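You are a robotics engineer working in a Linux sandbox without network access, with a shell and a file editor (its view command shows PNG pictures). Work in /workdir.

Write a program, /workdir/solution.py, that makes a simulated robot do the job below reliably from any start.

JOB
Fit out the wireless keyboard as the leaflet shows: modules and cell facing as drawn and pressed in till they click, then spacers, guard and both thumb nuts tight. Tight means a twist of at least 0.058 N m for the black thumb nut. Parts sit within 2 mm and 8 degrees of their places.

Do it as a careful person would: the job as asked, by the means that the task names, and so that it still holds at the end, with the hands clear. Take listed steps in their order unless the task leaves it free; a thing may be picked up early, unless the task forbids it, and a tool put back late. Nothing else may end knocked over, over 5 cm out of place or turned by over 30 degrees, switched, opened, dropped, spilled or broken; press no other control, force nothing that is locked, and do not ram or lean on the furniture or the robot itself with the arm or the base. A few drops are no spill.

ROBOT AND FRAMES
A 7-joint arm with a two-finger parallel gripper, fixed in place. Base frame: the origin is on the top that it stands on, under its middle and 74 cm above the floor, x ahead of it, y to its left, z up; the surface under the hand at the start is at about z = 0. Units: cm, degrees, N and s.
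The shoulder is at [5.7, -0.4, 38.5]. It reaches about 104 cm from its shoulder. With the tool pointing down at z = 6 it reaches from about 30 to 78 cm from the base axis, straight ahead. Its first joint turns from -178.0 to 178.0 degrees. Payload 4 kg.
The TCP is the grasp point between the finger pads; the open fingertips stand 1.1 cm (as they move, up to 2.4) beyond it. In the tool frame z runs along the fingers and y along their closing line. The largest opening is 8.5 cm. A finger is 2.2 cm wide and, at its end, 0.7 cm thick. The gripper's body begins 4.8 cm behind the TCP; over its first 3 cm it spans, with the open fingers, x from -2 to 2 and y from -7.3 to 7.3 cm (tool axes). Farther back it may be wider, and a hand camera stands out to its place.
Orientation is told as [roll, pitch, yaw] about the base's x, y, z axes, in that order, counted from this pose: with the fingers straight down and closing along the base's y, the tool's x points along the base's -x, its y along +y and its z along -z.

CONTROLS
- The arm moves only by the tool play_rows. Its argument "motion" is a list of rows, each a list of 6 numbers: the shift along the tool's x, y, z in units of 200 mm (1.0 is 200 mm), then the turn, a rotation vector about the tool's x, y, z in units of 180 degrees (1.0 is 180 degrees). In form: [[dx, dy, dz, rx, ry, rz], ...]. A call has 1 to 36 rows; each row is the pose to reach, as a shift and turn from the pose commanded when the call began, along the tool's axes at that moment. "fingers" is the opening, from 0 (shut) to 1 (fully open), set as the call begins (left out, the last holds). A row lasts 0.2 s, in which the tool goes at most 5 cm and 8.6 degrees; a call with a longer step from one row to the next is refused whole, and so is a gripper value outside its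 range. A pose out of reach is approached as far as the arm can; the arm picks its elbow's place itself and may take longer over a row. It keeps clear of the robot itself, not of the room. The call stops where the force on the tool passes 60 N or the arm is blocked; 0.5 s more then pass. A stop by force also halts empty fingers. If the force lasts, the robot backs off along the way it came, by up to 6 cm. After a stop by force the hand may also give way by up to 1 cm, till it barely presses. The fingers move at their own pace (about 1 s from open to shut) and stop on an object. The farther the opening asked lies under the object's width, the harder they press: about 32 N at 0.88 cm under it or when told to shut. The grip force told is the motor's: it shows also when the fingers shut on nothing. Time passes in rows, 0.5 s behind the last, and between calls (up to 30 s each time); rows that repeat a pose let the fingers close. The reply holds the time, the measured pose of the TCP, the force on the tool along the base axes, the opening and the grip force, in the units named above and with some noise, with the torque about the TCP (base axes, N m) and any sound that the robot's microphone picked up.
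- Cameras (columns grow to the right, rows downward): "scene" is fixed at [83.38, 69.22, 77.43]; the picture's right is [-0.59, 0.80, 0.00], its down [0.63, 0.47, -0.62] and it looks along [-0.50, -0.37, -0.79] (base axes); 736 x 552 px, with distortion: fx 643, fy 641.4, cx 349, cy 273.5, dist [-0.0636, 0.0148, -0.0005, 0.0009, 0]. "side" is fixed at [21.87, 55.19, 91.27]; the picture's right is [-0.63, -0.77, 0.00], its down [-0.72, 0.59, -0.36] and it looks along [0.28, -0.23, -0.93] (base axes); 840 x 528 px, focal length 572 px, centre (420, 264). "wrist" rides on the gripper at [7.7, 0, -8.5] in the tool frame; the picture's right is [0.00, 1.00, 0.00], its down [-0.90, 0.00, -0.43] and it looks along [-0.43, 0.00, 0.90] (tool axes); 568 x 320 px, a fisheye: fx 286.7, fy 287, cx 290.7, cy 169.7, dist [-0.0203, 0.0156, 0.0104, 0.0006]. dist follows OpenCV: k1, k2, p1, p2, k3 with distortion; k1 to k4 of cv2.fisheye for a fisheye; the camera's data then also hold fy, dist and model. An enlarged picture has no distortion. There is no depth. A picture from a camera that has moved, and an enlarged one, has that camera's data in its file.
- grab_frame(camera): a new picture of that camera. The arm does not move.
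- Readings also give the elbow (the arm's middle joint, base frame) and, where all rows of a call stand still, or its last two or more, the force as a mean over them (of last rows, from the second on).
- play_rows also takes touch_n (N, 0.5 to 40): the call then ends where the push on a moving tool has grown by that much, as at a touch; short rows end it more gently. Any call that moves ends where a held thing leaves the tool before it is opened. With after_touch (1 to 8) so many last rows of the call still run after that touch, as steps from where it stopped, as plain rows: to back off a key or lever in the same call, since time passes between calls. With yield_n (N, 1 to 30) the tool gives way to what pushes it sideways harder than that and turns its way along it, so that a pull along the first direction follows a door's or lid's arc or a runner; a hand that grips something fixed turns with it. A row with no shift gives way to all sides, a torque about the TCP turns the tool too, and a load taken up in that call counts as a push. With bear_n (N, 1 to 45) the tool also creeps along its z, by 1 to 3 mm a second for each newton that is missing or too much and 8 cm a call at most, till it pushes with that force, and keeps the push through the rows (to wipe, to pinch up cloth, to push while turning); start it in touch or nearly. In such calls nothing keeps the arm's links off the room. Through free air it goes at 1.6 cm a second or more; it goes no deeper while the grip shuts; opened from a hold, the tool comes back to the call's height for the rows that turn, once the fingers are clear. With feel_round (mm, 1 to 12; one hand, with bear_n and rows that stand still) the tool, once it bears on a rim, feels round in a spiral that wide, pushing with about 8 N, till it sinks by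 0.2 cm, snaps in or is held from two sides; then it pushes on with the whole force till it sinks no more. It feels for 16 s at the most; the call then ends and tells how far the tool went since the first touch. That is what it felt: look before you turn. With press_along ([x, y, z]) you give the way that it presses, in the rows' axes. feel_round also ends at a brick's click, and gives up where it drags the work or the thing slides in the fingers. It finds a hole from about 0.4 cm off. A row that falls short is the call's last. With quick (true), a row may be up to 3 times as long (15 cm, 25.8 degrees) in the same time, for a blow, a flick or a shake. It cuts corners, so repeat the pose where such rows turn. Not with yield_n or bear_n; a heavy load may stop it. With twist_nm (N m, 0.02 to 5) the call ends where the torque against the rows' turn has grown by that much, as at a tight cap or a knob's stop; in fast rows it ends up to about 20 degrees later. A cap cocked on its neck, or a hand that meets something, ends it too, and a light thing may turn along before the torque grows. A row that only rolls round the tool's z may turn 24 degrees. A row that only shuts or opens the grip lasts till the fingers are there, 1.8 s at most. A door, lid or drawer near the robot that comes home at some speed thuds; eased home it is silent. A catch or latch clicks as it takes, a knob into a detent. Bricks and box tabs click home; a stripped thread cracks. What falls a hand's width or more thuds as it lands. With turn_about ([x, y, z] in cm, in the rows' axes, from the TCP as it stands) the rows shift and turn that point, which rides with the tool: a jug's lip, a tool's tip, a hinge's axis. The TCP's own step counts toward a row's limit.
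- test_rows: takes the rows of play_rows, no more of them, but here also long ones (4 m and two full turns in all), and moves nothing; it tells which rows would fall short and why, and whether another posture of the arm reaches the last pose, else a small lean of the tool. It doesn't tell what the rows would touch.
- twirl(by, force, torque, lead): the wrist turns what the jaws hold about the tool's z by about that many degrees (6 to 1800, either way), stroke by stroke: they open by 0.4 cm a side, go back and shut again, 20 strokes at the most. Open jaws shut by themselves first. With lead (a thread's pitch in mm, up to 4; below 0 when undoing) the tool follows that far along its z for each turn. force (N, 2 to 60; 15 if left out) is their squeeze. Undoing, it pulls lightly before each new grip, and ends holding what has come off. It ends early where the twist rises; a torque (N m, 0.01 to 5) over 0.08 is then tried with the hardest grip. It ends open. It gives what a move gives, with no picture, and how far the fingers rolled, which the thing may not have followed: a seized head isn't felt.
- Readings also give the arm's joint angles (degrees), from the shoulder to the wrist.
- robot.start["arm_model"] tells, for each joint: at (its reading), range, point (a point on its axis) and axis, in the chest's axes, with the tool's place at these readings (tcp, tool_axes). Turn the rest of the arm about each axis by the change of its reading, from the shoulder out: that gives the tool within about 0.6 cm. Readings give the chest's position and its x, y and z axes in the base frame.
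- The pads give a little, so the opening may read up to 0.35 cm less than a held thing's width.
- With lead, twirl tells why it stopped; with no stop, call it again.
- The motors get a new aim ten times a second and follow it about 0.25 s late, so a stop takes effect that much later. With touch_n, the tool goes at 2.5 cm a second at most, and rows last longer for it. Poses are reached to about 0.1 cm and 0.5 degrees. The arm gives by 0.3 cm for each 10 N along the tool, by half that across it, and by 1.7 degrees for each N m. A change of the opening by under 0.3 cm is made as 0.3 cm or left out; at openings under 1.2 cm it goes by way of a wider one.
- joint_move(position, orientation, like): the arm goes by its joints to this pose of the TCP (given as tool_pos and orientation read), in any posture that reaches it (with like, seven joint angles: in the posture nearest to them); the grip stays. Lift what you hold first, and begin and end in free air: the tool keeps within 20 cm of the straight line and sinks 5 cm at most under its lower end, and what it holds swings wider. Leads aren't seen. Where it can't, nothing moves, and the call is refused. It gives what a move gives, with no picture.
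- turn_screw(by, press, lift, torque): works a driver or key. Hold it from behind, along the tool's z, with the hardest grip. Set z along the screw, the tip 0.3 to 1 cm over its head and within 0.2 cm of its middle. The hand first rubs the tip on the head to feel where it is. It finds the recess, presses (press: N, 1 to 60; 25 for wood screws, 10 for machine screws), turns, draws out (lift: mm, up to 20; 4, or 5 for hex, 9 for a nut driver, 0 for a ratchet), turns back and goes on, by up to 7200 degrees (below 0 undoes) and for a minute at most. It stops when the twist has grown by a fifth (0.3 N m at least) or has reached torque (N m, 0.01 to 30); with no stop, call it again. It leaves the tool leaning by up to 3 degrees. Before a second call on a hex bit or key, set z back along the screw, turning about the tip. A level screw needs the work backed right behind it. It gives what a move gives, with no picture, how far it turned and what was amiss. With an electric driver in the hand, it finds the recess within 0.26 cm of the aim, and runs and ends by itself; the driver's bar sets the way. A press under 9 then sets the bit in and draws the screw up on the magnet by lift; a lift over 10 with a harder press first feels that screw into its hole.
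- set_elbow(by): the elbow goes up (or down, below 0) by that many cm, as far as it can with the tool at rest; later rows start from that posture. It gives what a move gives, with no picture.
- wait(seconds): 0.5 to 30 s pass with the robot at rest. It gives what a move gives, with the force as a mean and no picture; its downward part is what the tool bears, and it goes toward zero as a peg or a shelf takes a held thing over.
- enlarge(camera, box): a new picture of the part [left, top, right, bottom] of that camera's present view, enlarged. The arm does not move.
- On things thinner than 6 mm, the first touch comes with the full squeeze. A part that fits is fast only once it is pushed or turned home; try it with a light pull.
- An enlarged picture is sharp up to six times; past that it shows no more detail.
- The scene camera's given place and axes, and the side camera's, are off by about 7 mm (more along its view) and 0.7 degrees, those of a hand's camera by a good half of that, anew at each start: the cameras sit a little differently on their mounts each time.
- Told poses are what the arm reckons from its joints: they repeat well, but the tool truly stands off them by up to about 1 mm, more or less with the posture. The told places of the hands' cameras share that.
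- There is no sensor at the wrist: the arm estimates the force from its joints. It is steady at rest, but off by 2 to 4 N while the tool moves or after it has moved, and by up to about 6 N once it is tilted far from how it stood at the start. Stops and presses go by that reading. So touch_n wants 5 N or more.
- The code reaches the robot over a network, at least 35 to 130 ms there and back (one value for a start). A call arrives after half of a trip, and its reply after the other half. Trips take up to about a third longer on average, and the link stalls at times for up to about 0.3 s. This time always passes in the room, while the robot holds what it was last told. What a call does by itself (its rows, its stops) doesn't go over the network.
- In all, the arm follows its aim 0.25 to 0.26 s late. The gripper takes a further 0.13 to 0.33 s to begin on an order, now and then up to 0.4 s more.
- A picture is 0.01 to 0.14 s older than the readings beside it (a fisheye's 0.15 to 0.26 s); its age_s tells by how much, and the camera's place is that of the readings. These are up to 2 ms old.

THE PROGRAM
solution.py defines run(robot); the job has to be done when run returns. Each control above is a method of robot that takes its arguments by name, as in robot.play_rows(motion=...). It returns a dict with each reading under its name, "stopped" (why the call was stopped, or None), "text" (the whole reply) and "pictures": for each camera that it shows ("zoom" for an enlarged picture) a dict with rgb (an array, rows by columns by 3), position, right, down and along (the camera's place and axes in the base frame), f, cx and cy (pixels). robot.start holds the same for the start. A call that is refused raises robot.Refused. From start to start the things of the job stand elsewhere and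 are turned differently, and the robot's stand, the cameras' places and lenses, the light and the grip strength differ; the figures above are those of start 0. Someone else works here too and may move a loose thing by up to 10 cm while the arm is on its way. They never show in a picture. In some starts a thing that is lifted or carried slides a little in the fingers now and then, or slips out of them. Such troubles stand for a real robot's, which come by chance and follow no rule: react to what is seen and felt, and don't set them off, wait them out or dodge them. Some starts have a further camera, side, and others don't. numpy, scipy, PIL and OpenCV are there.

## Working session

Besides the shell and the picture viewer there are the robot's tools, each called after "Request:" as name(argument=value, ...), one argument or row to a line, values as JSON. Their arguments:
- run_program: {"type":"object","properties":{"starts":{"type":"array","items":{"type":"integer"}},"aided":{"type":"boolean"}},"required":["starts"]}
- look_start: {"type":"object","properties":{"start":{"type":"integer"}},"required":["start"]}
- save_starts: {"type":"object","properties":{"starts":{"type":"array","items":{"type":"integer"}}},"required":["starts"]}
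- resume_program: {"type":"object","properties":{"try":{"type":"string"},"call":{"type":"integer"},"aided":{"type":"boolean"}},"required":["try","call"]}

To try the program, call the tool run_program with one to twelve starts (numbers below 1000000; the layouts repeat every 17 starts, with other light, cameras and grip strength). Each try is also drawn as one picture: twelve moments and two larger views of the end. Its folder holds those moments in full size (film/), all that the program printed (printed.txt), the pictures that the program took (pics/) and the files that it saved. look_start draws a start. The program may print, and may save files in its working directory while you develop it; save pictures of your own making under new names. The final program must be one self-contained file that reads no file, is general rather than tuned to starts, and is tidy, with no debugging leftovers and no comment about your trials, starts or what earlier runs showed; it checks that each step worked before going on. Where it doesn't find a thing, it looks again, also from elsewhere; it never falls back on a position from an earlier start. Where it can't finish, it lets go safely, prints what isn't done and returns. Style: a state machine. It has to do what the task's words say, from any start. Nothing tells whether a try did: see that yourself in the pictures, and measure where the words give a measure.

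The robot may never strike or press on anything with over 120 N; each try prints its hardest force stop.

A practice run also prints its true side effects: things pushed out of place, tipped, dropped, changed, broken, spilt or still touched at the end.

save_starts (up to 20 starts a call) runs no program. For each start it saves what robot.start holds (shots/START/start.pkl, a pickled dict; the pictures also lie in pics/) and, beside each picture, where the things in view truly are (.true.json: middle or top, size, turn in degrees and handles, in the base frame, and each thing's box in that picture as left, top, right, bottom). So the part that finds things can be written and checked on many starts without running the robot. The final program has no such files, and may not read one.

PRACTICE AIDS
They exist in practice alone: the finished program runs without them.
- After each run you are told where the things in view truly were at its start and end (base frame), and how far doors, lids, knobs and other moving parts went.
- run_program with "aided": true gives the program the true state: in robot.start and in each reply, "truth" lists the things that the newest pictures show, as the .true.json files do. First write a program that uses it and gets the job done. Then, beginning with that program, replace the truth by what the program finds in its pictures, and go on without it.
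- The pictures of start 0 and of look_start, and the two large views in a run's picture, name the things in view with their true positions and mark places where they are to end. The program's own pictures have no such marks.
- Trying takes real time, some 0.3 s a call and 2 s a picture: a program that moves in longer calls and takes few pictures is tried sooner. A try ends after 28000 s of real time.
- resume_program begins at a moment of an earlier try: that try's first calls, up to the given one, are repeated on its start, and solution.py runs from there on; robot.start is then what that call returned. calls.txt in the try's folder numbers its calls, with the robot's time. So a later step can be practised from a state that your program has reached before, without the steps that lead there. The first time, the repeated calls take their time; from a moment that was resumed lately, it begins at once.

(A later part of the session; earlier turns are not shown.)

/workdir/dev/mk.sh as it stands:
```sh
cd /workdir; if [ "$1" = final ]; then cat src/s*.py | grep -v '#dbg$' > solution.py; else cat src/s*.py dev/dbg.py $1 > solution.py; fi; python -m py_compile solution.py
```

```bash
cd /workdir; cat src/s3_arm.py; cat dev/x_press.py; cat dev/dbg.py; cat dev/resume.py
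```

```text
# ---------------------------------------------------------------- the arm

HOME = np.diag([-1.0, 1.0, -1.0])
FULL_OPENING = 8.5
PAD_WIDTH, PAD_THICKNESS, PAD_LENGTH = 2.2, 0.72, 3.75


def tip_depth(opening):
    """How far the fingertips stand beyond the TCP."""
    return np.sqrt(5.71 ** 2 - (opening / 2 - 0.53) ** 2) - 3.285


def finger_boxes(opening):
    """The pads, their backs and the links, as spans along the tool's axes."""
    tip, y = tip_depth(opening), opening / 2
    one = [(span(PAD_WIDTH / 2), (y, y + PAD_THICKNESS), (tip - PAD_LENGTH, tip)),
           (span(0.75), (y + PAD_THICKNESS, y + 1.35), (tip - PAD_LENGTH, tip - 0.55)),
           (span(1.9), (y, y + 1.6), (tip - 7.0, tip - PAD_LENGTH)),
           (span(1.4), (y + 1.6, y + 3.4), (tip - 7.0, tip - PAD_LENGTH))]
    return one + [(x, (-b, -a), z) for x, (a, b), z in one]


HAND_BODY = np.vstack([skin(span(2.0), span(7.5), (-9.6, -4.7), 1.5), rod(3.9, np.arange(-27, -9, 2.0), 12),
                       skin((-5.5, -3.0), span(2.2), (-12.4, -8.2), 1.5), skin((6.3, 9.8), span(1.5), (-11.7, -8.1), 1.2),
                       skin((3.3, 7.8), span(5.0), (-17.2, -13.8), 2.0), rod(5.5, (-29, -32, -35), 12)])


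@functools.lru_cache(None)
def finger_points(opening):
    return np.vstack([skin(*spans, 0.3 if k % 4 < 2 else 1.0) for k, spans in enumerate(finger_boxes(opening))])


class Kinematics:
    def __init__(self, start):
        model, chest = start["arm_model"], pose(start["chest position"], np.array(start["chest axes"]).T)
        self.at, (self.low, self.high) = np.array(model["at"]), np.array(model["range"]).T
        self.points, self.axes = carry(chest, model["point"]), unit(np.array(model["axis"]) @ chest[:3, :3].T)
        self.tool = chest @ pose(model["tcp"], np.array(model["tool_axes"]).T)
        self.wrist = carry(inverse(self.tool), self.points[5])
        self.shoulder = self.points[1]
        self.upper, self.fore = norm(self.points[3] - self.points[1]), norm(self.points[5] - self.points[3])

    def forward(self, q):
        """The tool's pose, and a point on each joint's axis with its direction."""
        T, points, axes = np.eye(4), [], []
        for point, axis, change in zip(self.points, self.axes, q - self.at):
            points.append(T[:3, :3] @ point + T[:3, 3])
            axes.append(T[:3, :3] @ axis)
            R = turn(axis * change)
            T = T @ pose(point - R @ point, R)
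        return T @ self.tool, np.array(points), np.array(axes)

    def stretch(self, T):
        """The share of the arm's length that this pose takes up."""
        return norm(carry(T, self.wrist) - self.shoulder) / (self.upper + self.fore)

    def postures(self, T, swings=(0, 20, -20, 45, -45)):
        """Joint angles for the pose, with the elbow up or swung aside by the third joint."""
        wrist = carry(T, self.wrist)
        out = wrist - self.shoulder
        cosine = (out @ out - self.upper ** 2 - self.fore ** 2) / (2 * self.upper * self.fore)
        if not -0.8 < cosine < 0.95:
            return
        bend = np.degrees(np.arccos(cosine))
        lean = angle(out, Z) - heading([self.upper + self.fore * cosine, self.fore * np.sqrt(1 - cosine ** 2)])
        for swing in swings:
            q = np.array([heading(out), lean, swing, bend, 0, 0, 0])
            for _ in range(12):
                straight, points, axes = self.forward(q)
                if norm(wrist - points[5]) < 0.1:
                    break
                J = np.radians(np.cross(axes, points[5] - points))[[0, 1, 3]].T
                q[[0, 1, 3]] += np.clip(np.linalg.lstsq(J, wrist - points[5], rcond=None)[0], -25, 25)
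            else:
                continue
            frame = np.array([np.cross(axes[5], axes[4]), axes[5], axes[4]])
            M = frame @ T[:3, :3] @ straight[:3, :3].T @ frame.T
            first, middle = heading(M[:2, 2]), angle(M[:, 2], Z)
            last = heading((turn(-Y * middle) @ turn(-Z * first) @ M)[:, 0])
            for ends in ([first, middle, last], [first + 180, -middle, last + 180]):
                angles = wrap(np.r_[q[:4], ends])
                if self.slack(angles) > 3:
                    yield angles

    def nearest(self, T, q):
        """The joint angles for the pose that lie nearest to q, or None."""
        for _ in range(40):
            S, points, axes = self.forward(q)
            error = gap(S, T)
            if norm(error[:3]) < 0.1 and norm(error[3:]) < 0.3:
                return q
            J = np.hstack([np.radians(np.cross(axes, S[:3, 3] - points)), axes]).T
            freedom = np.clip(np.minimum(q - self.low, self.high - q) / 20, 0.05, 1) * J
            step = freedom.T @ np.linalg.solve(freedom @ J.T + 1e-3 * np.eye(6), error)
            q = np.clip(q + step * min(1, 8 / np.abs(step).max()), self.low + 1, self.high - 1)
        return None

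    def slack(self, q):
        return np.minimum(q - self.low, self.high - q).min()

    def links(self, q):
        """The tool's pose, and points along the middle of the upper arm, the forearm and the wrist."""
        T, points, _ = self.forward(q)
        chain = points[[1, 3, 5, 6]]
        return T, np.vstack([np.linspace(a, b, 8) for a, b in zip(chain, chain[1:])])


class Arm:
    """The robot's controls in terms of poses, with its newest readings."""

    def __init__(self, robot):
        self.robot, self.clicks, self.still = robot, 0, True
        self.note(robot.start)

    def note(self, reply):
        self.reply = reply
        self.pose = pose(reply["tool_pos"], Rotation.from_euler("xyz", reply["orientation"], degrees=True).as_matrix() @ HOME)
        self.joints, self.opening, self.stopped = np.array(reply["joint angles"]), reply["opening"], reply["stopped"]
        self.clicks += any(line.startswith("heard") and ("snap" in line or "click" in line) for line in reply["text"].split("\n"))

    def call(self, control, **arguments):
        try:
            self.note(getattr(self.robot, control)(**arguments))
        except self.robot.Refused as refusal:
            raise Refusal(f"{control} was refused: {refusal}")
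        self.still = control == "wait"
        if "heard" in self.reply["text"]: print("   ", [l for l in self.reply["text"].split("\n") if "heard" in l])  #dbg

    def motion(self, poses):
        """The rows that lead through the poses; their turns count on past a half turn."""
        rows, spin = [], np.zeros(3)
        for T in poses:
            step = gap(np.eye(4), inverse(self.pose) @ T)
            spin = min((step[3:], step[3:] - 360 * unit(step[3:])), key=lambda option: norm(option - spin))
            rows.append(np.r_[step[:3] / 20, spin / 180].tolist())
        return rows

    def reaches(self, poses):
        """Whether the arm could go through the poses from its present posture."""
        try:
            reply = self.robot.test_rows(motion=self.motion(poses))
            if reply.get("would fall short") or not hasattr(self, "shown"): self.shown = note("test", len(poses), reply["text"][:150])  #dbg
            return not reply.get("would fall short")
        except self.robot.Refused:
            return False

    def play(self, poses, **options):
        self.call("play_rows", motion=self.motion(poses), **options)

    def line(self, T, pace):
        """Poses on the straight way to T, at most pace apart."""
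        step = gap(self.pose, T)
        count = int(np.clip(np.ceil(max(norm(step[:3]) / pace, norm(step[3:]) / 5)), 1, 35))
        return [nudged(self.pose, step[:3] * share, step[3:] * share) for share in np.arange(1, count + 1) / count] + [T]

    def trace(self, poses):
        for first in range(0, len(poses), 24):
            self.play(poses[first:first + 24])
            if self.stopped:
                raise Setback(self.stopped)
        if norm(gap(self.pose, poses[-1]) * [1, 1, 1, 0.2, 0.2, 0.2]) > 0.8:
            raise Setback("the hand did not arrive")

    def glide(self, T, pace=1.0):
        self.trace(self.line(T, pace))

    def settle(self, T):
        """Small moves that take up what is left between the hand and the pose."""
        for _ in range(3):
            step = gap(self.pose, T)
            if norm(step[:3]) > 0.06 or norm(step[3:]) > 0.6:
                self.glide(T, 0.3)

    def feel(self, rise, pace, force=6.5):
        """Moves down, or up, and tells whether something was met on the way."""
        self.play(self.line(nudged(self.pose, Z * rise), pace), touch_n=force)
        return bool(self.stopped)

    def bear(self, force, **options):
        self.play([self.pose] * 4, bear_n=force, **options)

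    def swing(self, T, q):
        """Goes to the pose by the joints; tells whether the robot took the order."""
        orientation = Rotation.from_matrix(T[:3, :3] @ HOME).as_euler("xyz", degrees=True)
        try:
            self.call("joint_move", position=T[:3, 3].tolist(), orientation=orientation.tolist(), like=q.tolist())
        except Refusal as refusal:  #dbg
            print("   ", str(refusal)[:300])  #dbg
            return False  #dbg
        except Refusal:
            return False
        if self.stopped or norm(gap(self.pose, T)[:3]) > 1:
            raise Setback(self.stopped or "the hand did not arrive")
        return True

    def fingers(self, opening):
        self.play([self.pose] * 3, fingers=float(np.clip(opening / FULL_OPENING, 0, 1)))

    def rest(self):
        if not self.still:
            self.call("wait", seconds=0.5)

def set_down(self):
    def where(): return gap(self.placed, self.arm.pose @ self.held)
    for want in ([0.1, 0, 0], [-0.1, 0, 0], [0, 0.1, 0], [0, -0.1, 0], [0.17, 0, 0], [-0.17, 0, 0], [0, 0.17, 0], [0, -0.17, 0], [0, 0, 0]):
        aim = np.array(want, float)
        for k in range(4):
            self.arm.glide(nudged(self.over_seat(self.placed, 0.25), aim), 0.3)
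            self.arm.feel(-0.7, 0.06)
            e = where()[:3] - want
            if norm(e[:2]) < 0.03: break
            aim -= 0.6 * e * [1, 1, 0]
        note("land", want, where()[:3], self.arm.reply["force"])
        for force in (8, 13):
            self.arm.bear(force)
            note("   bear", force, where()[:3], self.arm.reply["force"])
        self.arm.bear(3)
        self.arm.glide(nudged(self.arm.pose, Z * 0.5), 0.2)
        note("   up", where()[:3], self.arm.reply["force"])
    self.measure_held()
    self.sight_keyboard()
    self.todo = []; self.held = None; self.pilot.hub = None
    return None
Job.set_down = set_down

import pickle, time
np.set_printoptions(precision=2, suppress=True, linewidth=200)
LOG = []
def note(*items):
    LOG.append("   " + " ".join(str(np.round(i, 2) if isinstance(i, (np.ndarray, float)) else i) for i in items))
KEPT, CALLS = [], [0]
NAMED = dict(SHAPES, OBSTACLE=OBSTACLE, LEAFLET=LEAFLET, ZONE=LEAFLET_ZONE, STAND=STAND, BOARD=BOARD, FIXTURES=FIXTURES, KEYBOARD=KEYBOARD)
PLAIN = lambda job: {k: v for k, v in vars(job).items() if k not in ("arm", "room", "pilot", "eyes", "planner", "finder", "cameras", "todo", "first")}
def keep(job, state):
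    TRACE.append(f"== [{len(KEPT)}] {state.__name__}")
    note(f"== [{len(KEPT)}] call {CALLS[0]} {state.__name__} {job.todo[0].name if job.todo else ''} t={job.arm.reply['t']:.0f}")
    KEPT.append(pickle.dumps(dict(call=CALLS[0], state=state.__name__, todo=len(job.todo), plain=PLAIN(job), hub=job.pilot.hub, clicks=job.arm.clicks, reply={k: v for k, v in job.arm.reply.items() if k != "pictures"},
        eyes=(job.eyes.corrections, job.eyes.white, job.eyes.mount), things={n: ([k for k, v in NAMED.items() if v is s][0], T) for n, (s, T) in job.room.things.items()})))
_print = print
def print(*a):
    _print(*a) if not str(a[0]).startswith(" ") else None; LOG.append("!! " + " ".join(map(str, a)))
SHOTS, TRACE = [], []
class Counting:
    def __init__(self, robot, start):
        self.robot, self.start, self.Refused = robot, start, robot.Refused
    def __getattr__(self, name):
        def call(**kw):
            r = getattr(self.robot, name)(**kw)
            CALLS[0] += 1
            if "tool_pos" in r and name != "enlarge":
                last = np.array(kw["motion"][-1]) * [20, 20, 20, 180, 180, 180] if "motion" in kw else ""
                TRACE.append(f"{CALLS[0]} t={r['t']:.1f} {name} {len(kw.get('motion', ''))} {last} { {k: (round(v, 2) if isinstance(v, float) else v) for k, v in kw.items() if k not in ('motion', 'like', 'position', 'orientation')} } -> {r['tool_pos']} {r['orientation']} F{r['force']} M{r['ft_torque']} o={r['opening']} {r['stopped'] or ''} {[l for l in r['text'].split(chr(10)) if 'heard' in l] or ''}")
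            if name == "enlarge":
                p = dict(r["pictures"]["zoom"]); p["rgb"] = cv2.imencode(".jpg", p["rgb"], [1, 98])[1]
                SHOTS.append(dict(call=CALLS[0], pic=p, tool=JOB[0].arm.pose, opening=JOB[0].arm.opening, truth=r.get("truth"), cam=kw["camera"])); note(f"(pic {len(SHOTS) - 1})")
            return r
        return call
JOB = [None]
RESUME = None
def run(robot):
    start = robot.start
    if RESUME:
        start = pickle.loads(RESUME[0]); S = pickle.loads(RESUME[1])
        for c in start["pictures"].values(): c["rgb"] = np.zeros(c["rgb"], np.uint8)
    JOB[0] = job = Job(Counting(robot, start))
    if RESUME:
        vars(job).update(S["plain"]); job.todo = STEPS[len(STEPS) - S["todo"]:]; job.pilot.hub = S["hub"]; job.arm.note(S["reply"]); job.arm.clicks = S["clicks"]; job.arm.still = False
        job.eyes.corrections, job.eyes.white, job.eyes.mount = S["eyes"]; job.room.things.update({n: (NAMED[k], T) for n, (k, T) in S["things"].items()})
        job.hold(job.held, job.width); job.first = getattr(job, S["state"]); CALLS[0] = S["call"]
        if len(RESUME) > 2: job.todo = job.todo[:RESUME[2]]
    try:
        job.run()
    finally:
        slim = dict(start, pictures={k: dict(v, rgb=v["rgb"].shape) for k, v in start["pictures"].items()})
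        pickle.dump((pickle.dumps(slim), KEPT), open("states.pkl", "wb")); pickle.dump(SHOTS, open("shots.pkl", "wb"))
        open("trace.txt", "w").write("\n".join(TRACE) + "\n")
        open("log.txt", "w").write("\n".join(LOG).replace("\n   (pic", " (pic") + "\n")
import sys,pickle,glob,subprocess
run=glob.glob(f'/workdir/runs/{sys.argv[1]}*')[0]; start,K=pickle.load(open(run+'/states.pkl','rb')); k=K[int(sys.argv[2])]
subprocess.run(['sh','/workdir/dev/mk.sh'])
open('/workdir/solution.py','a').write(f'RESUME = ({start!r}, {k!r}'+(f', {sys.argv[3]}' if len(sys.argv)>3 else '')+')\n')
S=pickle.loads(k); print(run.split('/')[-1],'call',S['call'],S['state'])
```

```bash
cd /workdir; cat src/s4_plan.py
```

```text
# ---------------------------------------------------------------- moving about

class Room:
    """What stands where, for keeping clear of it."""

    def __init__(self):
        self.things = {"stand": (STAND, np.eye(4))}

    def distances(self, points, skip=(), within=8.0):
        """How far each point is from the nearest thing, up to within."""
        least = np.full(len(points), within)
        for name, (shape, T) in self.things.items():
            if name not in skip:
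                local = carry(inverse(T), points)
                near = ((local > shape.low - within) & (local < shape.high + within)).all(1)
                if near.any():
                    least[near] = np.minimum(least[near], shape.distance(local[near]))
        return least

    def clearance(self, points, skip=(), within=8.0):
        return min(points[:, 2].min(), self.distances(points, skip, within).min())

    def floor(self, spots, names):
        """The height of the table, or of the top of one of these things, at each spot."""
        eye = np.r_[spots.mean(0), 3000]
        rays = unit(np.c_[spots, np.zeros(len(spots))] - eye)
        depths = [shape.cast(carry(inverse(T), eye), rays @ T[:3, :3])[1] for name, (shape, T) in self.things.items() if name in names]
        return np.maximum(0, eye[2] + np.min(depths, 0) * rays[:, 2])

    def paints_met(self, eye, rays):
        paints, nearest = np.full(len(rays), "", "U8"), np.full(len(rays), np.inf)
        for shape, T in self.things.values():
            solid, depth = shape.cast(carry(inverse(T), eye), rays @ T[:3, :3])
            paints, nearest = np.where(depth < nearest, shape.paints[solid], paints), np.minimum(depth, nearest)
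        return paints

    def in_sight(self, eye, points):
        """Whether neither the leaflet nor the robot's stand hides the points."""
        rays = unit(points - eye)
        return all((shape.cast(carry(inverse(T), eye), rays @ T[:3, :3])[1] > norm(points - eye) - 1).all()
                   for name, (shape, T) in self.things.items() if name in ("leaflet", "stand"))


class Pilot:
    """Takes the hand from one free pose to another."""

    def __init__(self, arm, kinematics, room):
        self.arm, self.kinematics, self.room = arm, kinematics, room
        self.load, self.hub = np.zeros((0, 3)), None

    def hand(self):
        fingers = [skin(*spans, 1.5) for spans in finger_boxes(self.arm.opening)]
        return np.vstack([HAND_BODY, self.load] + fingers)

    def posture(self, T, near=None):
        """The best joint angles for the pose that keep the arm off the room, or None."""
        def cost(q):
            travel = 0 if near is None else 0.15 * np.abs(q - near).max()
            return abs(q[2]) + 0.5 * abs(q[4]) + 2 * max(0, 25 - abs(q[5])) + 2 * max(0, 20 - self.kinematics.slack(q)) + travel

        for q in sorted(self.kinematics.postures(T), key=cost):
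            if self.kinematics.slack(q) > 6 and self.room.clearance(self.kinematics.links(q)[1], ("stand",)) > 6:
                return q
        return None

    def approach(self, T, height, near=None):
        """Joint angles for the pose that much above T, such that the hand can go straight down to T; or None."""
        low = self.posture(T, near)
        high = None if low is None else self.kinematics.nearest(nudged(T, Z * height), low)
        return high if high is not None and np.abs(high - low).max() < 25 and self.kinematics.slack(high) > 6 else None

    def margins(self, q, hand):
        """How far the hand and the arm's links are from the room in this posture."""
        T, links = self.kinematics.links(q)
        return np.array([self.room.clearance(carry(T, hand), within=3.0), self.room.clearance(links, ("stand",))])

    def passable(self, a, b, hand, margins):
        """Whether the joints may run evenly from a to b."""
        shares = np.linspace(0, 1, int(np.abs(b - a)[:6].max() / 2 + abs(b - a)[6] / 8) + 3)[1:]
        return all((self.margins(a + (b - a) * share, hand) >= margins).all() for share in np.r_[shares[::4], shares])

    def legs(self, a, b):
        """The stops on the even run from a to b, so close together that the tool never swings out far between them."""
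        places = np.array([self.kinematics.forward(q)[0][:3, 3] for q in np.linspace(a, b, 9)])
        if places[:, 2].min() > places[[0, -1], 2].min() - 4 and norm(places - np.linspace(places[0], places[-1], 9)).max() < 18:
            return [b]
        return self.legs(a, (a + b) / 2) + self.legs((a + b) / 2, b)

    def raised(self, q, height):
        """As a list, the posture that much higher, drawn in toward the shoulder if need be."""
        T = self.kinematics.forward(q)[0]
        inward = unit((self.kinematics.shoulder - T[:3, 3]) * [1, 1, 0])
        options = (self.kinematics.nearest(nudged(T, Z * height + inward * pull), q) for pull in (0, 3, 7) if height)
        return list(itertools.islice((option for option in options if option is not None), 1))

    def routes(self, a, b):
        """Lists of postures by which to get from a to b, the plainest first."""
        yield []
        ends = [([], [])]
        for height in (4, 9, 16, 24):
            leave, arrive = self.raised(a, height), self.raised(b, height)
            ends.append((leave, arrive))
            yield from (arrive, leave, leave + arrive)
        dice = np.random.default_rng(0)
        for k in range(200 if self.hub is not None else 0):
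            middle = self.hub + dice.normal(size=7) * min(k / 3, 20)
            wrist = slice(6 if k % 2 == 0 else 4, 7)
            middle[wrist] = (a + (b - a) * dice.uniform())[wrist]
            if self.kinematics.slack(middle) > 3:
                yield ends[dice.integers(5)][0] + [middle] + ends[dice.integers(5)][1]

    def travel(self, T, q=None):
        q = self.posture(T, self.arm.joints) if q is None else q
        if q is None:
            raise Setback("a pose is out of reach")
        hand = self.hand()
        least = np.minimum(self.margins(self.arm.joints, hand), self.margins(q, hand))
        margins = np.minimum([2.0, 5.5], least - [0.1 + 0.25 * abs(least[0]), 0.5])
        for route in self.routes(self.arm.joints, q):
            runs = list(zip([self.arm.joints] + route, route + [q]))
            if all(self.passable(a, b, hand, margins) for a, b in runs):
                stops = [stop for a, b in runs for stop in self.legs(a, b)][:-1]
                if all(self.arm.swing(self.kinematics.forward(stop)[0], stop) for stop in stops) and self.arm.swing(T, q):
                    return
        raise Setback("there is no free way to a pose")

    def gates(self, a, b):
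        """The points beside the keyboard by which to go from a to b, so that nothing is carried over the keys."""
        kit = self.room.things["keyboard"][1]
        sides = [np.sign(x) * (abs(x) > 11.5) for x in carry(inverse(kit), [a, b])[:, 0]]
        return [carry(kit, [14 * side, ROW + 1.5, 0]) for side in sides if side and sides[0] != sides[1]]

    def way(self, T, depth):
        """Poses along which a held part can be carried to T, from where it can go down by depth; or None."""
        here, hand = self.arm.pose, self.hand()
        margin = min(1.5, 0.7 * min(self.room.clearance(carry(end, hand)) for end in (here, T)))
        tilt = turn_of(righting(T[2, :3], here[2, :3]))
        yaw = turn_of(T[:3, :3] @ turn(-tilt) @ here[:3, :3].T)[2]
        points = self.gates(here[:3, 3], T[:3, 3]) + [T[:3, 3]]
        swivel = wrap(heading(T[:3, 3] - self.kinematics.shoulder) - heading(here[:3, 3] - self.kinematics.shoulder))
        sense = np.sign(self.kinematics.forward(self.arm.joints)[2][6, 2])
        for spin in sorted((yaw, yaw - 360 * np.sign(yaw)), key=lambda spin: max(150, abs(self.arm.joints[6] + sense * (spin - swivel)))):
            tests = 0
            for lift, rise_first, slow_turn in itertools.product((0, 1.5, 4, 8, 14), (0, 1), (0, 1)):
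                top = max(here[2, 3], T[2, 3]) + lift
                stops = [here[:3, 3]] + [np.r_[point[:2], top] for point in [here[:3, 3]] * rise_first + points] + [T[:3, 3]]
                shares = np.r_[np.zeros(1 + rise_first), np.linspace(1 / len(points) if slow_turn else 1, 1, len(points)), 1]
                path = []
                for a, b, before, after in zip(stops, stops[1:], shares, shares[1:]):
                    count = int(np.ceil(max(norm(b - a) / 2, (after - before) * (abs(spin) + norm(tilt)) / 7)))
                    path += [pose(point, turn(Z * spin * share) @ here[:3, :3] @ turn(tilt * share)) for point, share in
                             zip(np.linspace(a, b, count + 1)[1:], np.linspace(before, after, count + 1)[1:])]
                if tests < 3 and all(self.room.clearance(carry(S, hand), within=2.0) > margin for S in path):
                    tests += 1
                    if self.arm.reaches(path[::len(path) // 33 + 1] + [T, nudged(T, -Z * depth)]):
                        return path + [T]
        return None


# ---------------------------------------------------------------- choosing grips

Pinch = collections.namedtuple("Pinch", "axes width line seats")
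Grasp = collections.namedtuple("Grasp", "grip width opening posture work cost")
HOVER = 3.5
LEAN_BACK, LEAN_FORWARD = 61, 46


def pinches(kind):
    """The ways to close on a part: axes with y along the closing line, and the line on the part that the pads meet."""
    if kind in SOCKETS:
        half_x, half_y = SHAPES[kind].solids[0].max(0)[:2]
        return [Pinch(turn(Z * 90), 2 * half_x, np.linspace(-X, X, 40) * half_y, True),
                Pinch(np.eye(3), 2 * half_y, np.linspace(-X, X, 40) * half_x, False)]
    if kind == "cell":
        return [Pinch(turn(Y * roll) @ turn(Z * 90), 1.4, np.linspace(-X, X, 40) * 2.4, True) for roll in range(0, 360, 10)] \
            + [Pinch(turn(Y * roll), 4.96, np.linspace(-X, X, 10) * 0.25, False) for roll in (0, 180)]
    if kind == "guard":
        return [Pinch(turn(X * roll), 5.4, np.linspace(-X, X, 100) * 9.7, True) for roll in (0, 180)]
    width, ends = (1.2, (-1.0, 1.0)) if kind == "spacer" else (1.6, (-0.28, 0.34))
    return [Pinch(turn(Z * spin), width, np.linspace(*ends, 20)[:, None] * Z, True) for spin in range(0, 180, 15)]


def layings(kind, closing):
    """The ways to lay a part down from a grip: its direction that then points up, and how much work is left."""
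    if kind == "cell":
        tilts, up = dict.fromkeys(range(0, 360, 30 if abs(closing[1]) < 0.5 else 180), 1), np.cross(closing, Y + 1e-3 * X)
    else:
        tilts, up = dict(spacer={0: 1, 180: 1, 90: 4, -90: 4}, nut={0: 1, 90: 4, -90: 4, 180: 7},
                         guard={0: 1, 180: 1}).get(kind, {0: 1, 180: 6}), Z - closing * closing[2]
    if kind in SOCKETS and abs(closing[0]) > 0.7:
        # Stood on one end and leaning toward its pins, a module drops onto them.
        tilts.update({side * tilt: 1.3 + tilt / 60 for tilt in range(31, 78, 5) for side in (-1, 1)})
    return [(turn(closing * tilt) @ unit(up), work) for tilt, work in tilts.items()]


def strain(R, up):
    """The cost of the hand's lean, steep where its body or its camera nears the table; infinite beyond that."""
    share = angle(R[:, 2], -up) / (LEAN_BACK if R[:, 0] @ up > 0 else LEAN_FORWARD)
    return 0.3 * share ** 2 + 0.2 * share ** 8 if share < 1.1 else np.inf


def likes(kind, any_spin=False):
    """The turns that leave a part as it was."""
    if kind == "cell":
        return [turn(Y * roll) for roll in range(360)]
    spins, flips = dict(spacer=(3 if any_spin else 60, 180), nut=(3 if any_spin else 15, 360), guard=(180, 180)).get(kind, (360, 360))
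    return [turn(Z * spin) @ turn(X * flip) for spin in range(0, 360, spins) for flip in range(0, 360, flips)]


def squared(kind, T):
    """For a round part, the same pose with its x axis level."""
    if kind not in ("cell", "spacer", "nut"):
        return T
    axis = Y if kind == "cell" else Z
    across = np.cross(T[:3, :3] @ axis, Z)
    return T if norm(across) < 0.08 else pose(T[:3, 3], righting(T[:3, 0], across * (np.sign(across @ T[:3, 0]) or 1)) @ T[:3, :3])


def at_rest(kind, T, work):
    """Where a part that is let go in the pose T comes to lie, on a floor at the height 0."""
    corners = carry(T, SHAPES[kind].corners)
    pivot = corners[corners[:, 2] < corners[:, 2].min() + 0.05].mean(0)
    R = righting(T[:3, 2]) if kind in SOCKETS and work < 3 else np.eye(3)
    T = pose(pivot - R @ pivot, R) @ T
    return nudged(T, -Z * carry(T, SHAPES[kind].corners)[:, 2].min())


class Planner:
    """Chooses how to take a part: so that it can go straight to its seat, or else be laid down better."""

    def __init__(self, pilot, room):
        self.pilot, self.room = pilot, room

    def options(self, kind, T, pinch, R, floor):
        """For one attitude R of the hand to the part: (cost, where the fingertips stand, the work then left)."""
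        world = T[:3, :3] @ R
        tips = box(np.arange(-2.6, 2.61, 0.2), [0], np.arange(-1.7, 1.61, 0.05))
        line = pinch.line @ pinch.axes.T @ R
        inside = np.minimum(PAD_WIDTH / 2 - np.abs(line[:, 0] - tips[:, :1]), tips[:, 2:] - line[:, 2])
        met = inside > 0.04
        bite, length = inside.max(1), met.mean(1) * norm(line[-1] - line[0])
        off_centre = norm(met @ line / np.maximum(met.sum(1), 1)[:, None])
        cost = 3 * np.exp(-np.maximum(bite, 0) / 0.08) + 0.1 / (length + 0.02) + 0.12 * off_centre + 0.04 * norm(tips) \
            + strain(world, Z) + 0.8 * abs(world[2, 1])

        def lowest(points, up):
            return points @ up - PAD_WIDTH / 2 * abs(up[0]) - (pinch.width / 2 + 0.5 + PAD_THICKNESS) * abs(up[1])

        cost[T[2, 3] + lowest(tips, world[2]) < floor + 0.07] = np.inf
        found = []
        if pinch.seats and (pinch.axes[:, 2] @ R[:, 2] < -0.999 or kind == "spacer" and R[2, 2] > 0.999):
            offsets, depths = SEATING_GRIPS[kind]
            found += [(0.3 * abs(x - offsets[0]) + 0.5 * abs(z - depths[0]) + 0.6 * norm(world[2, :2]), np.array([x, 0, z]), 0)
                      for x in offsets for z in depths if T[2, 3] + lowest(np.array([x, 0, z]), world[2]) > floor + 0.07]
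        for up, work in layings(kind, R[:, 1]):
            if strain(R, up) < 0.51:
                fall = np.maximum(0, (SHAPES[kind].corners @ up).min() + 0.08 - lowest(tips, up @ R))
                total = np.where(fall < 0.6, cost + work + 1.5 * fall + 1.3 * strain(R, up), np.inf).reshape(27, -1)
                best = total.argmin(1) + np.arange(27) * total.shape[1]
                found += [(total.flat[k], tips[k], work) for k in np.r_[best, best - 6] if total.flat[k] < work + 4]
        return found

    def attitudes(self, kind, T):
        """The pinches, with the hand's axes in the part's frame, for which the hand stands clear above the table."""
        for pinch in pinches(kind):
            closing, up = pinch.axes[:, 1], T[2, :3]
            axes = pinch.axes if pinch.seats or abs(closing @ up) > 0.2 else righting(closing, closing - up * (closing @ up)) @ pinch.axes
            for side, lean in itertools.product((0, 180), range(-180, 180, 5)):
                R = axes @ turn(Y * lean) @ hand_axes(side)
                if strain(R, up) < np.inf and abs(R[:, 1] @ up) < 0.6:
                    yield pinch, R

    def choose(self, name, kind, T, shunned=(), margin=0.08):
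        """The cheapest grasp that the room and the arm allow; those like the shunned grips cost more."""
        true, T = T, squared(kind, T)
        found, attitudes = [], list(self.attitudes(kind, T))
        floor = self.room.floor(T[None, :2, 3], ("board",))[0]
        for k, (pinch, R) in enumerate(attitudes):
            world = T[:3, :3] @ R
            penalty = sum(0.6 for old in shunned if norm(turn_of(world @ old[:3, :3].T)) < 20)
            penalty += norm(turn_of(world @ self.pilot.arm.pose[:3, :3].T)) / 4000
            found += [(cost + penalty, k, tips, work) for cost, tips, work in self.options(kind, T, pinch, R, floor)]
        best, postures = None, {}
        for cost, k, tips, work in sorted(found, key=lambda option: option[0]):
            if best and cost >= best.cost:
                break
            if postures.get(k, True) is None:
                continue
            width, R = attitudes[k][0].width, attitudes[k][1]
            grip = pose(R @ (tips - Z * tip_depth(width)), R)
            body = self.room.clearance(carry(T @ grip, HAND_BODY), (name,), 2.0)
            if body < -1.0:
                postures[k] = None
            for play, extra in ((1.1, 0), (0.6, 0.15)) * int(body > 0.9):
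                fingers = carry(T @ grip, finger_points(round(width + play, 2)))
                free = self.room.distances(fingers, (name, "board"), 0.6).min()
                total = cost + extra + 1.2 * (0.6 - free) ** 2
                if (not best or total < best.cost) and free > margin and self.room.clearance(fingers, (name,), 0.6) > min(margin, 0.04) \
                        and self.room.clearance(fingers + Z * HOVER / 2, (name,), 0.6) > margin:
                    if k not in postures:
                        postures[k] = self.pilot.approach(T @ grip, HOVER, self.pilot.arm.joints)
                    if postures[k] is not None:
                        best = Grasp(inverse(true) @ T @ grip, width, width + play, postures[k], work, total)
        return best

    def seatings(self, step, seat, held, width):
        """The held part's poses on its seat that leave room for the hand to set it down, the handiest first."""
        name, kind, ways = step.name, step.kind, []
        for like in likes(kind) if kind != "nut" or norm(held[:2, 3]) < 0.15 else ():
            T = seat @ pose(R=like) @ inverse(held)
            lean = angle(T[:3, 2], -Z)
            if lean < (4 if kind == "nut" else 8):
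                ways.append((lean + norm(gap(self.pilot.arm.pose, T)[3:]) / 200, T))
        fingers = finger_points(round(width + 0.7, 2))
        return [T @ held for _, T in sorted(ways, key=lambda way: way[0]) if self.room.clearance(carry(T, HAND_BODY), (name,), 2.0) > 0.9
                and self.room.clearance(carry(T, fingers) + Z * step.landing, (name,), 0.6) > 0]

    def free_spots(self, name, need):
        """Places on the board with that much room round them, near the hand and within easy reach."""
        local = box(np.arange(-27, 27.1, 0.5), np.arange(-8, 9.1, 0.5), [BOARD_TOP + 0.5])
        spots = carry(self.room.things["board"][1], local)
        free = np.minimum(self.room.distances(spots, ("board", name), 5.0), (BOARD.high[:2] - np.abs(local[:, :2])).min(1))
        out = norm((spots - self.pilot.kinematics.shoulder)[:, :2])
        merit = np.minimum(free, need) - 0.02 * norm(spots - self.pilot.arm.pose[:3, 3]) - 0.2 * np.maximum(0, np.abs(out - 49) - 16)
        return spots[distinct(spots[:, None] / 13, merit, 10)] - Z * 0.5

    def settings(self, name, kind, held, width):
        """The ways to set the held part on a free place: the work then left, the hand's pose, and where the part comes to lie."""
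        hand, corners, fingers = self.pilot.arm.pose, carry(held, SHAPES[kind].corners), finger_points(round(width + 0.7, 2))
        ways = []
        for up, work in layings(kind, held[1, :3]):
            up = held[:3, :3] @ up
            fall = max(0.05, (corners @ up).min() + 0.08 - (fingers @ up).min())
            cost = work + 1.5 * fall + 0.5 * strain(np.eye(3), up)
            if cost < np.inf and fall < 0.9:
                ways.append((cost, work, pose(Z * (fall - (corners @ up).min()), righting(up))))
        for _, work, tilted in sorted(ways, key=lambda way: way[0]):
            rest = at_rest(kind, tilted @ held, work)
            for spot in self.free_spots(name, SHAPES[kind].radius + (1.0 if work == 1 else 2.0)):
                frames = [pose(spot, turn(Z * azimuth)) @ pose(-rest[:3, 3] * [1, 1, 0]) for azimuth in range(0, 360, 30)]
                for frame in sorted(frames, key=lambda frame: norm(gap(hand, frame @ tilted)[3:])):
                    T = frame @ tilted
                    if self.room.clearance(carry(T, HAND_BODY), (name,), 2.0) > 0.9 \
                            and self.room.distances(carry(T, np.vstack([fingers, corners])), ("board", name), 1.0).min() > 0.5:
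                        if self.pilot.posture(T) is not None:
                            yield work, T, frame @ rest

    def laying(self, name, kind, held, width):
        """A setting after which the part is easily taken again: the way to above it, the hand's pose, and the part's."""
        settings = self.settings(name, kind, held, width)
        for _ in range(8):
            rated = []
            for work, T, rest in itertools.islice(settings, 12):
                after = self.choose(name, kind, rest)
                rated.append((after.cost if after else 20, T, rest))
                if rated[-1][0] < 0.4:
                    break
            for cost, T, rest in sorted(rated, key=lambda entry: entry[0])[:4]:
                way = cost < (0.8 if work < 3 else work) and self.pilot.way(nudged(T, Z * HOVER), HOVER)
                if way:
                    note(f"lay work {work:.1f} then {cost:.2f} lean {angle(T[:3, 2], -Z):.0f}", carry(inverse(self.room.things["board"][1]), rest[:3, 3]), len(rated))  #dbg
                    return way, T, rest
        for _, T, rest in itertools.islice(self.settings(name, kind, held, width), 0, 400, 5):
            way = self.pilot.way(nudged(T, Z * HOVER), HOVER)
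            if way:
                return way, T, rest
        raise Setback("there is no free place to lay the part down")
```

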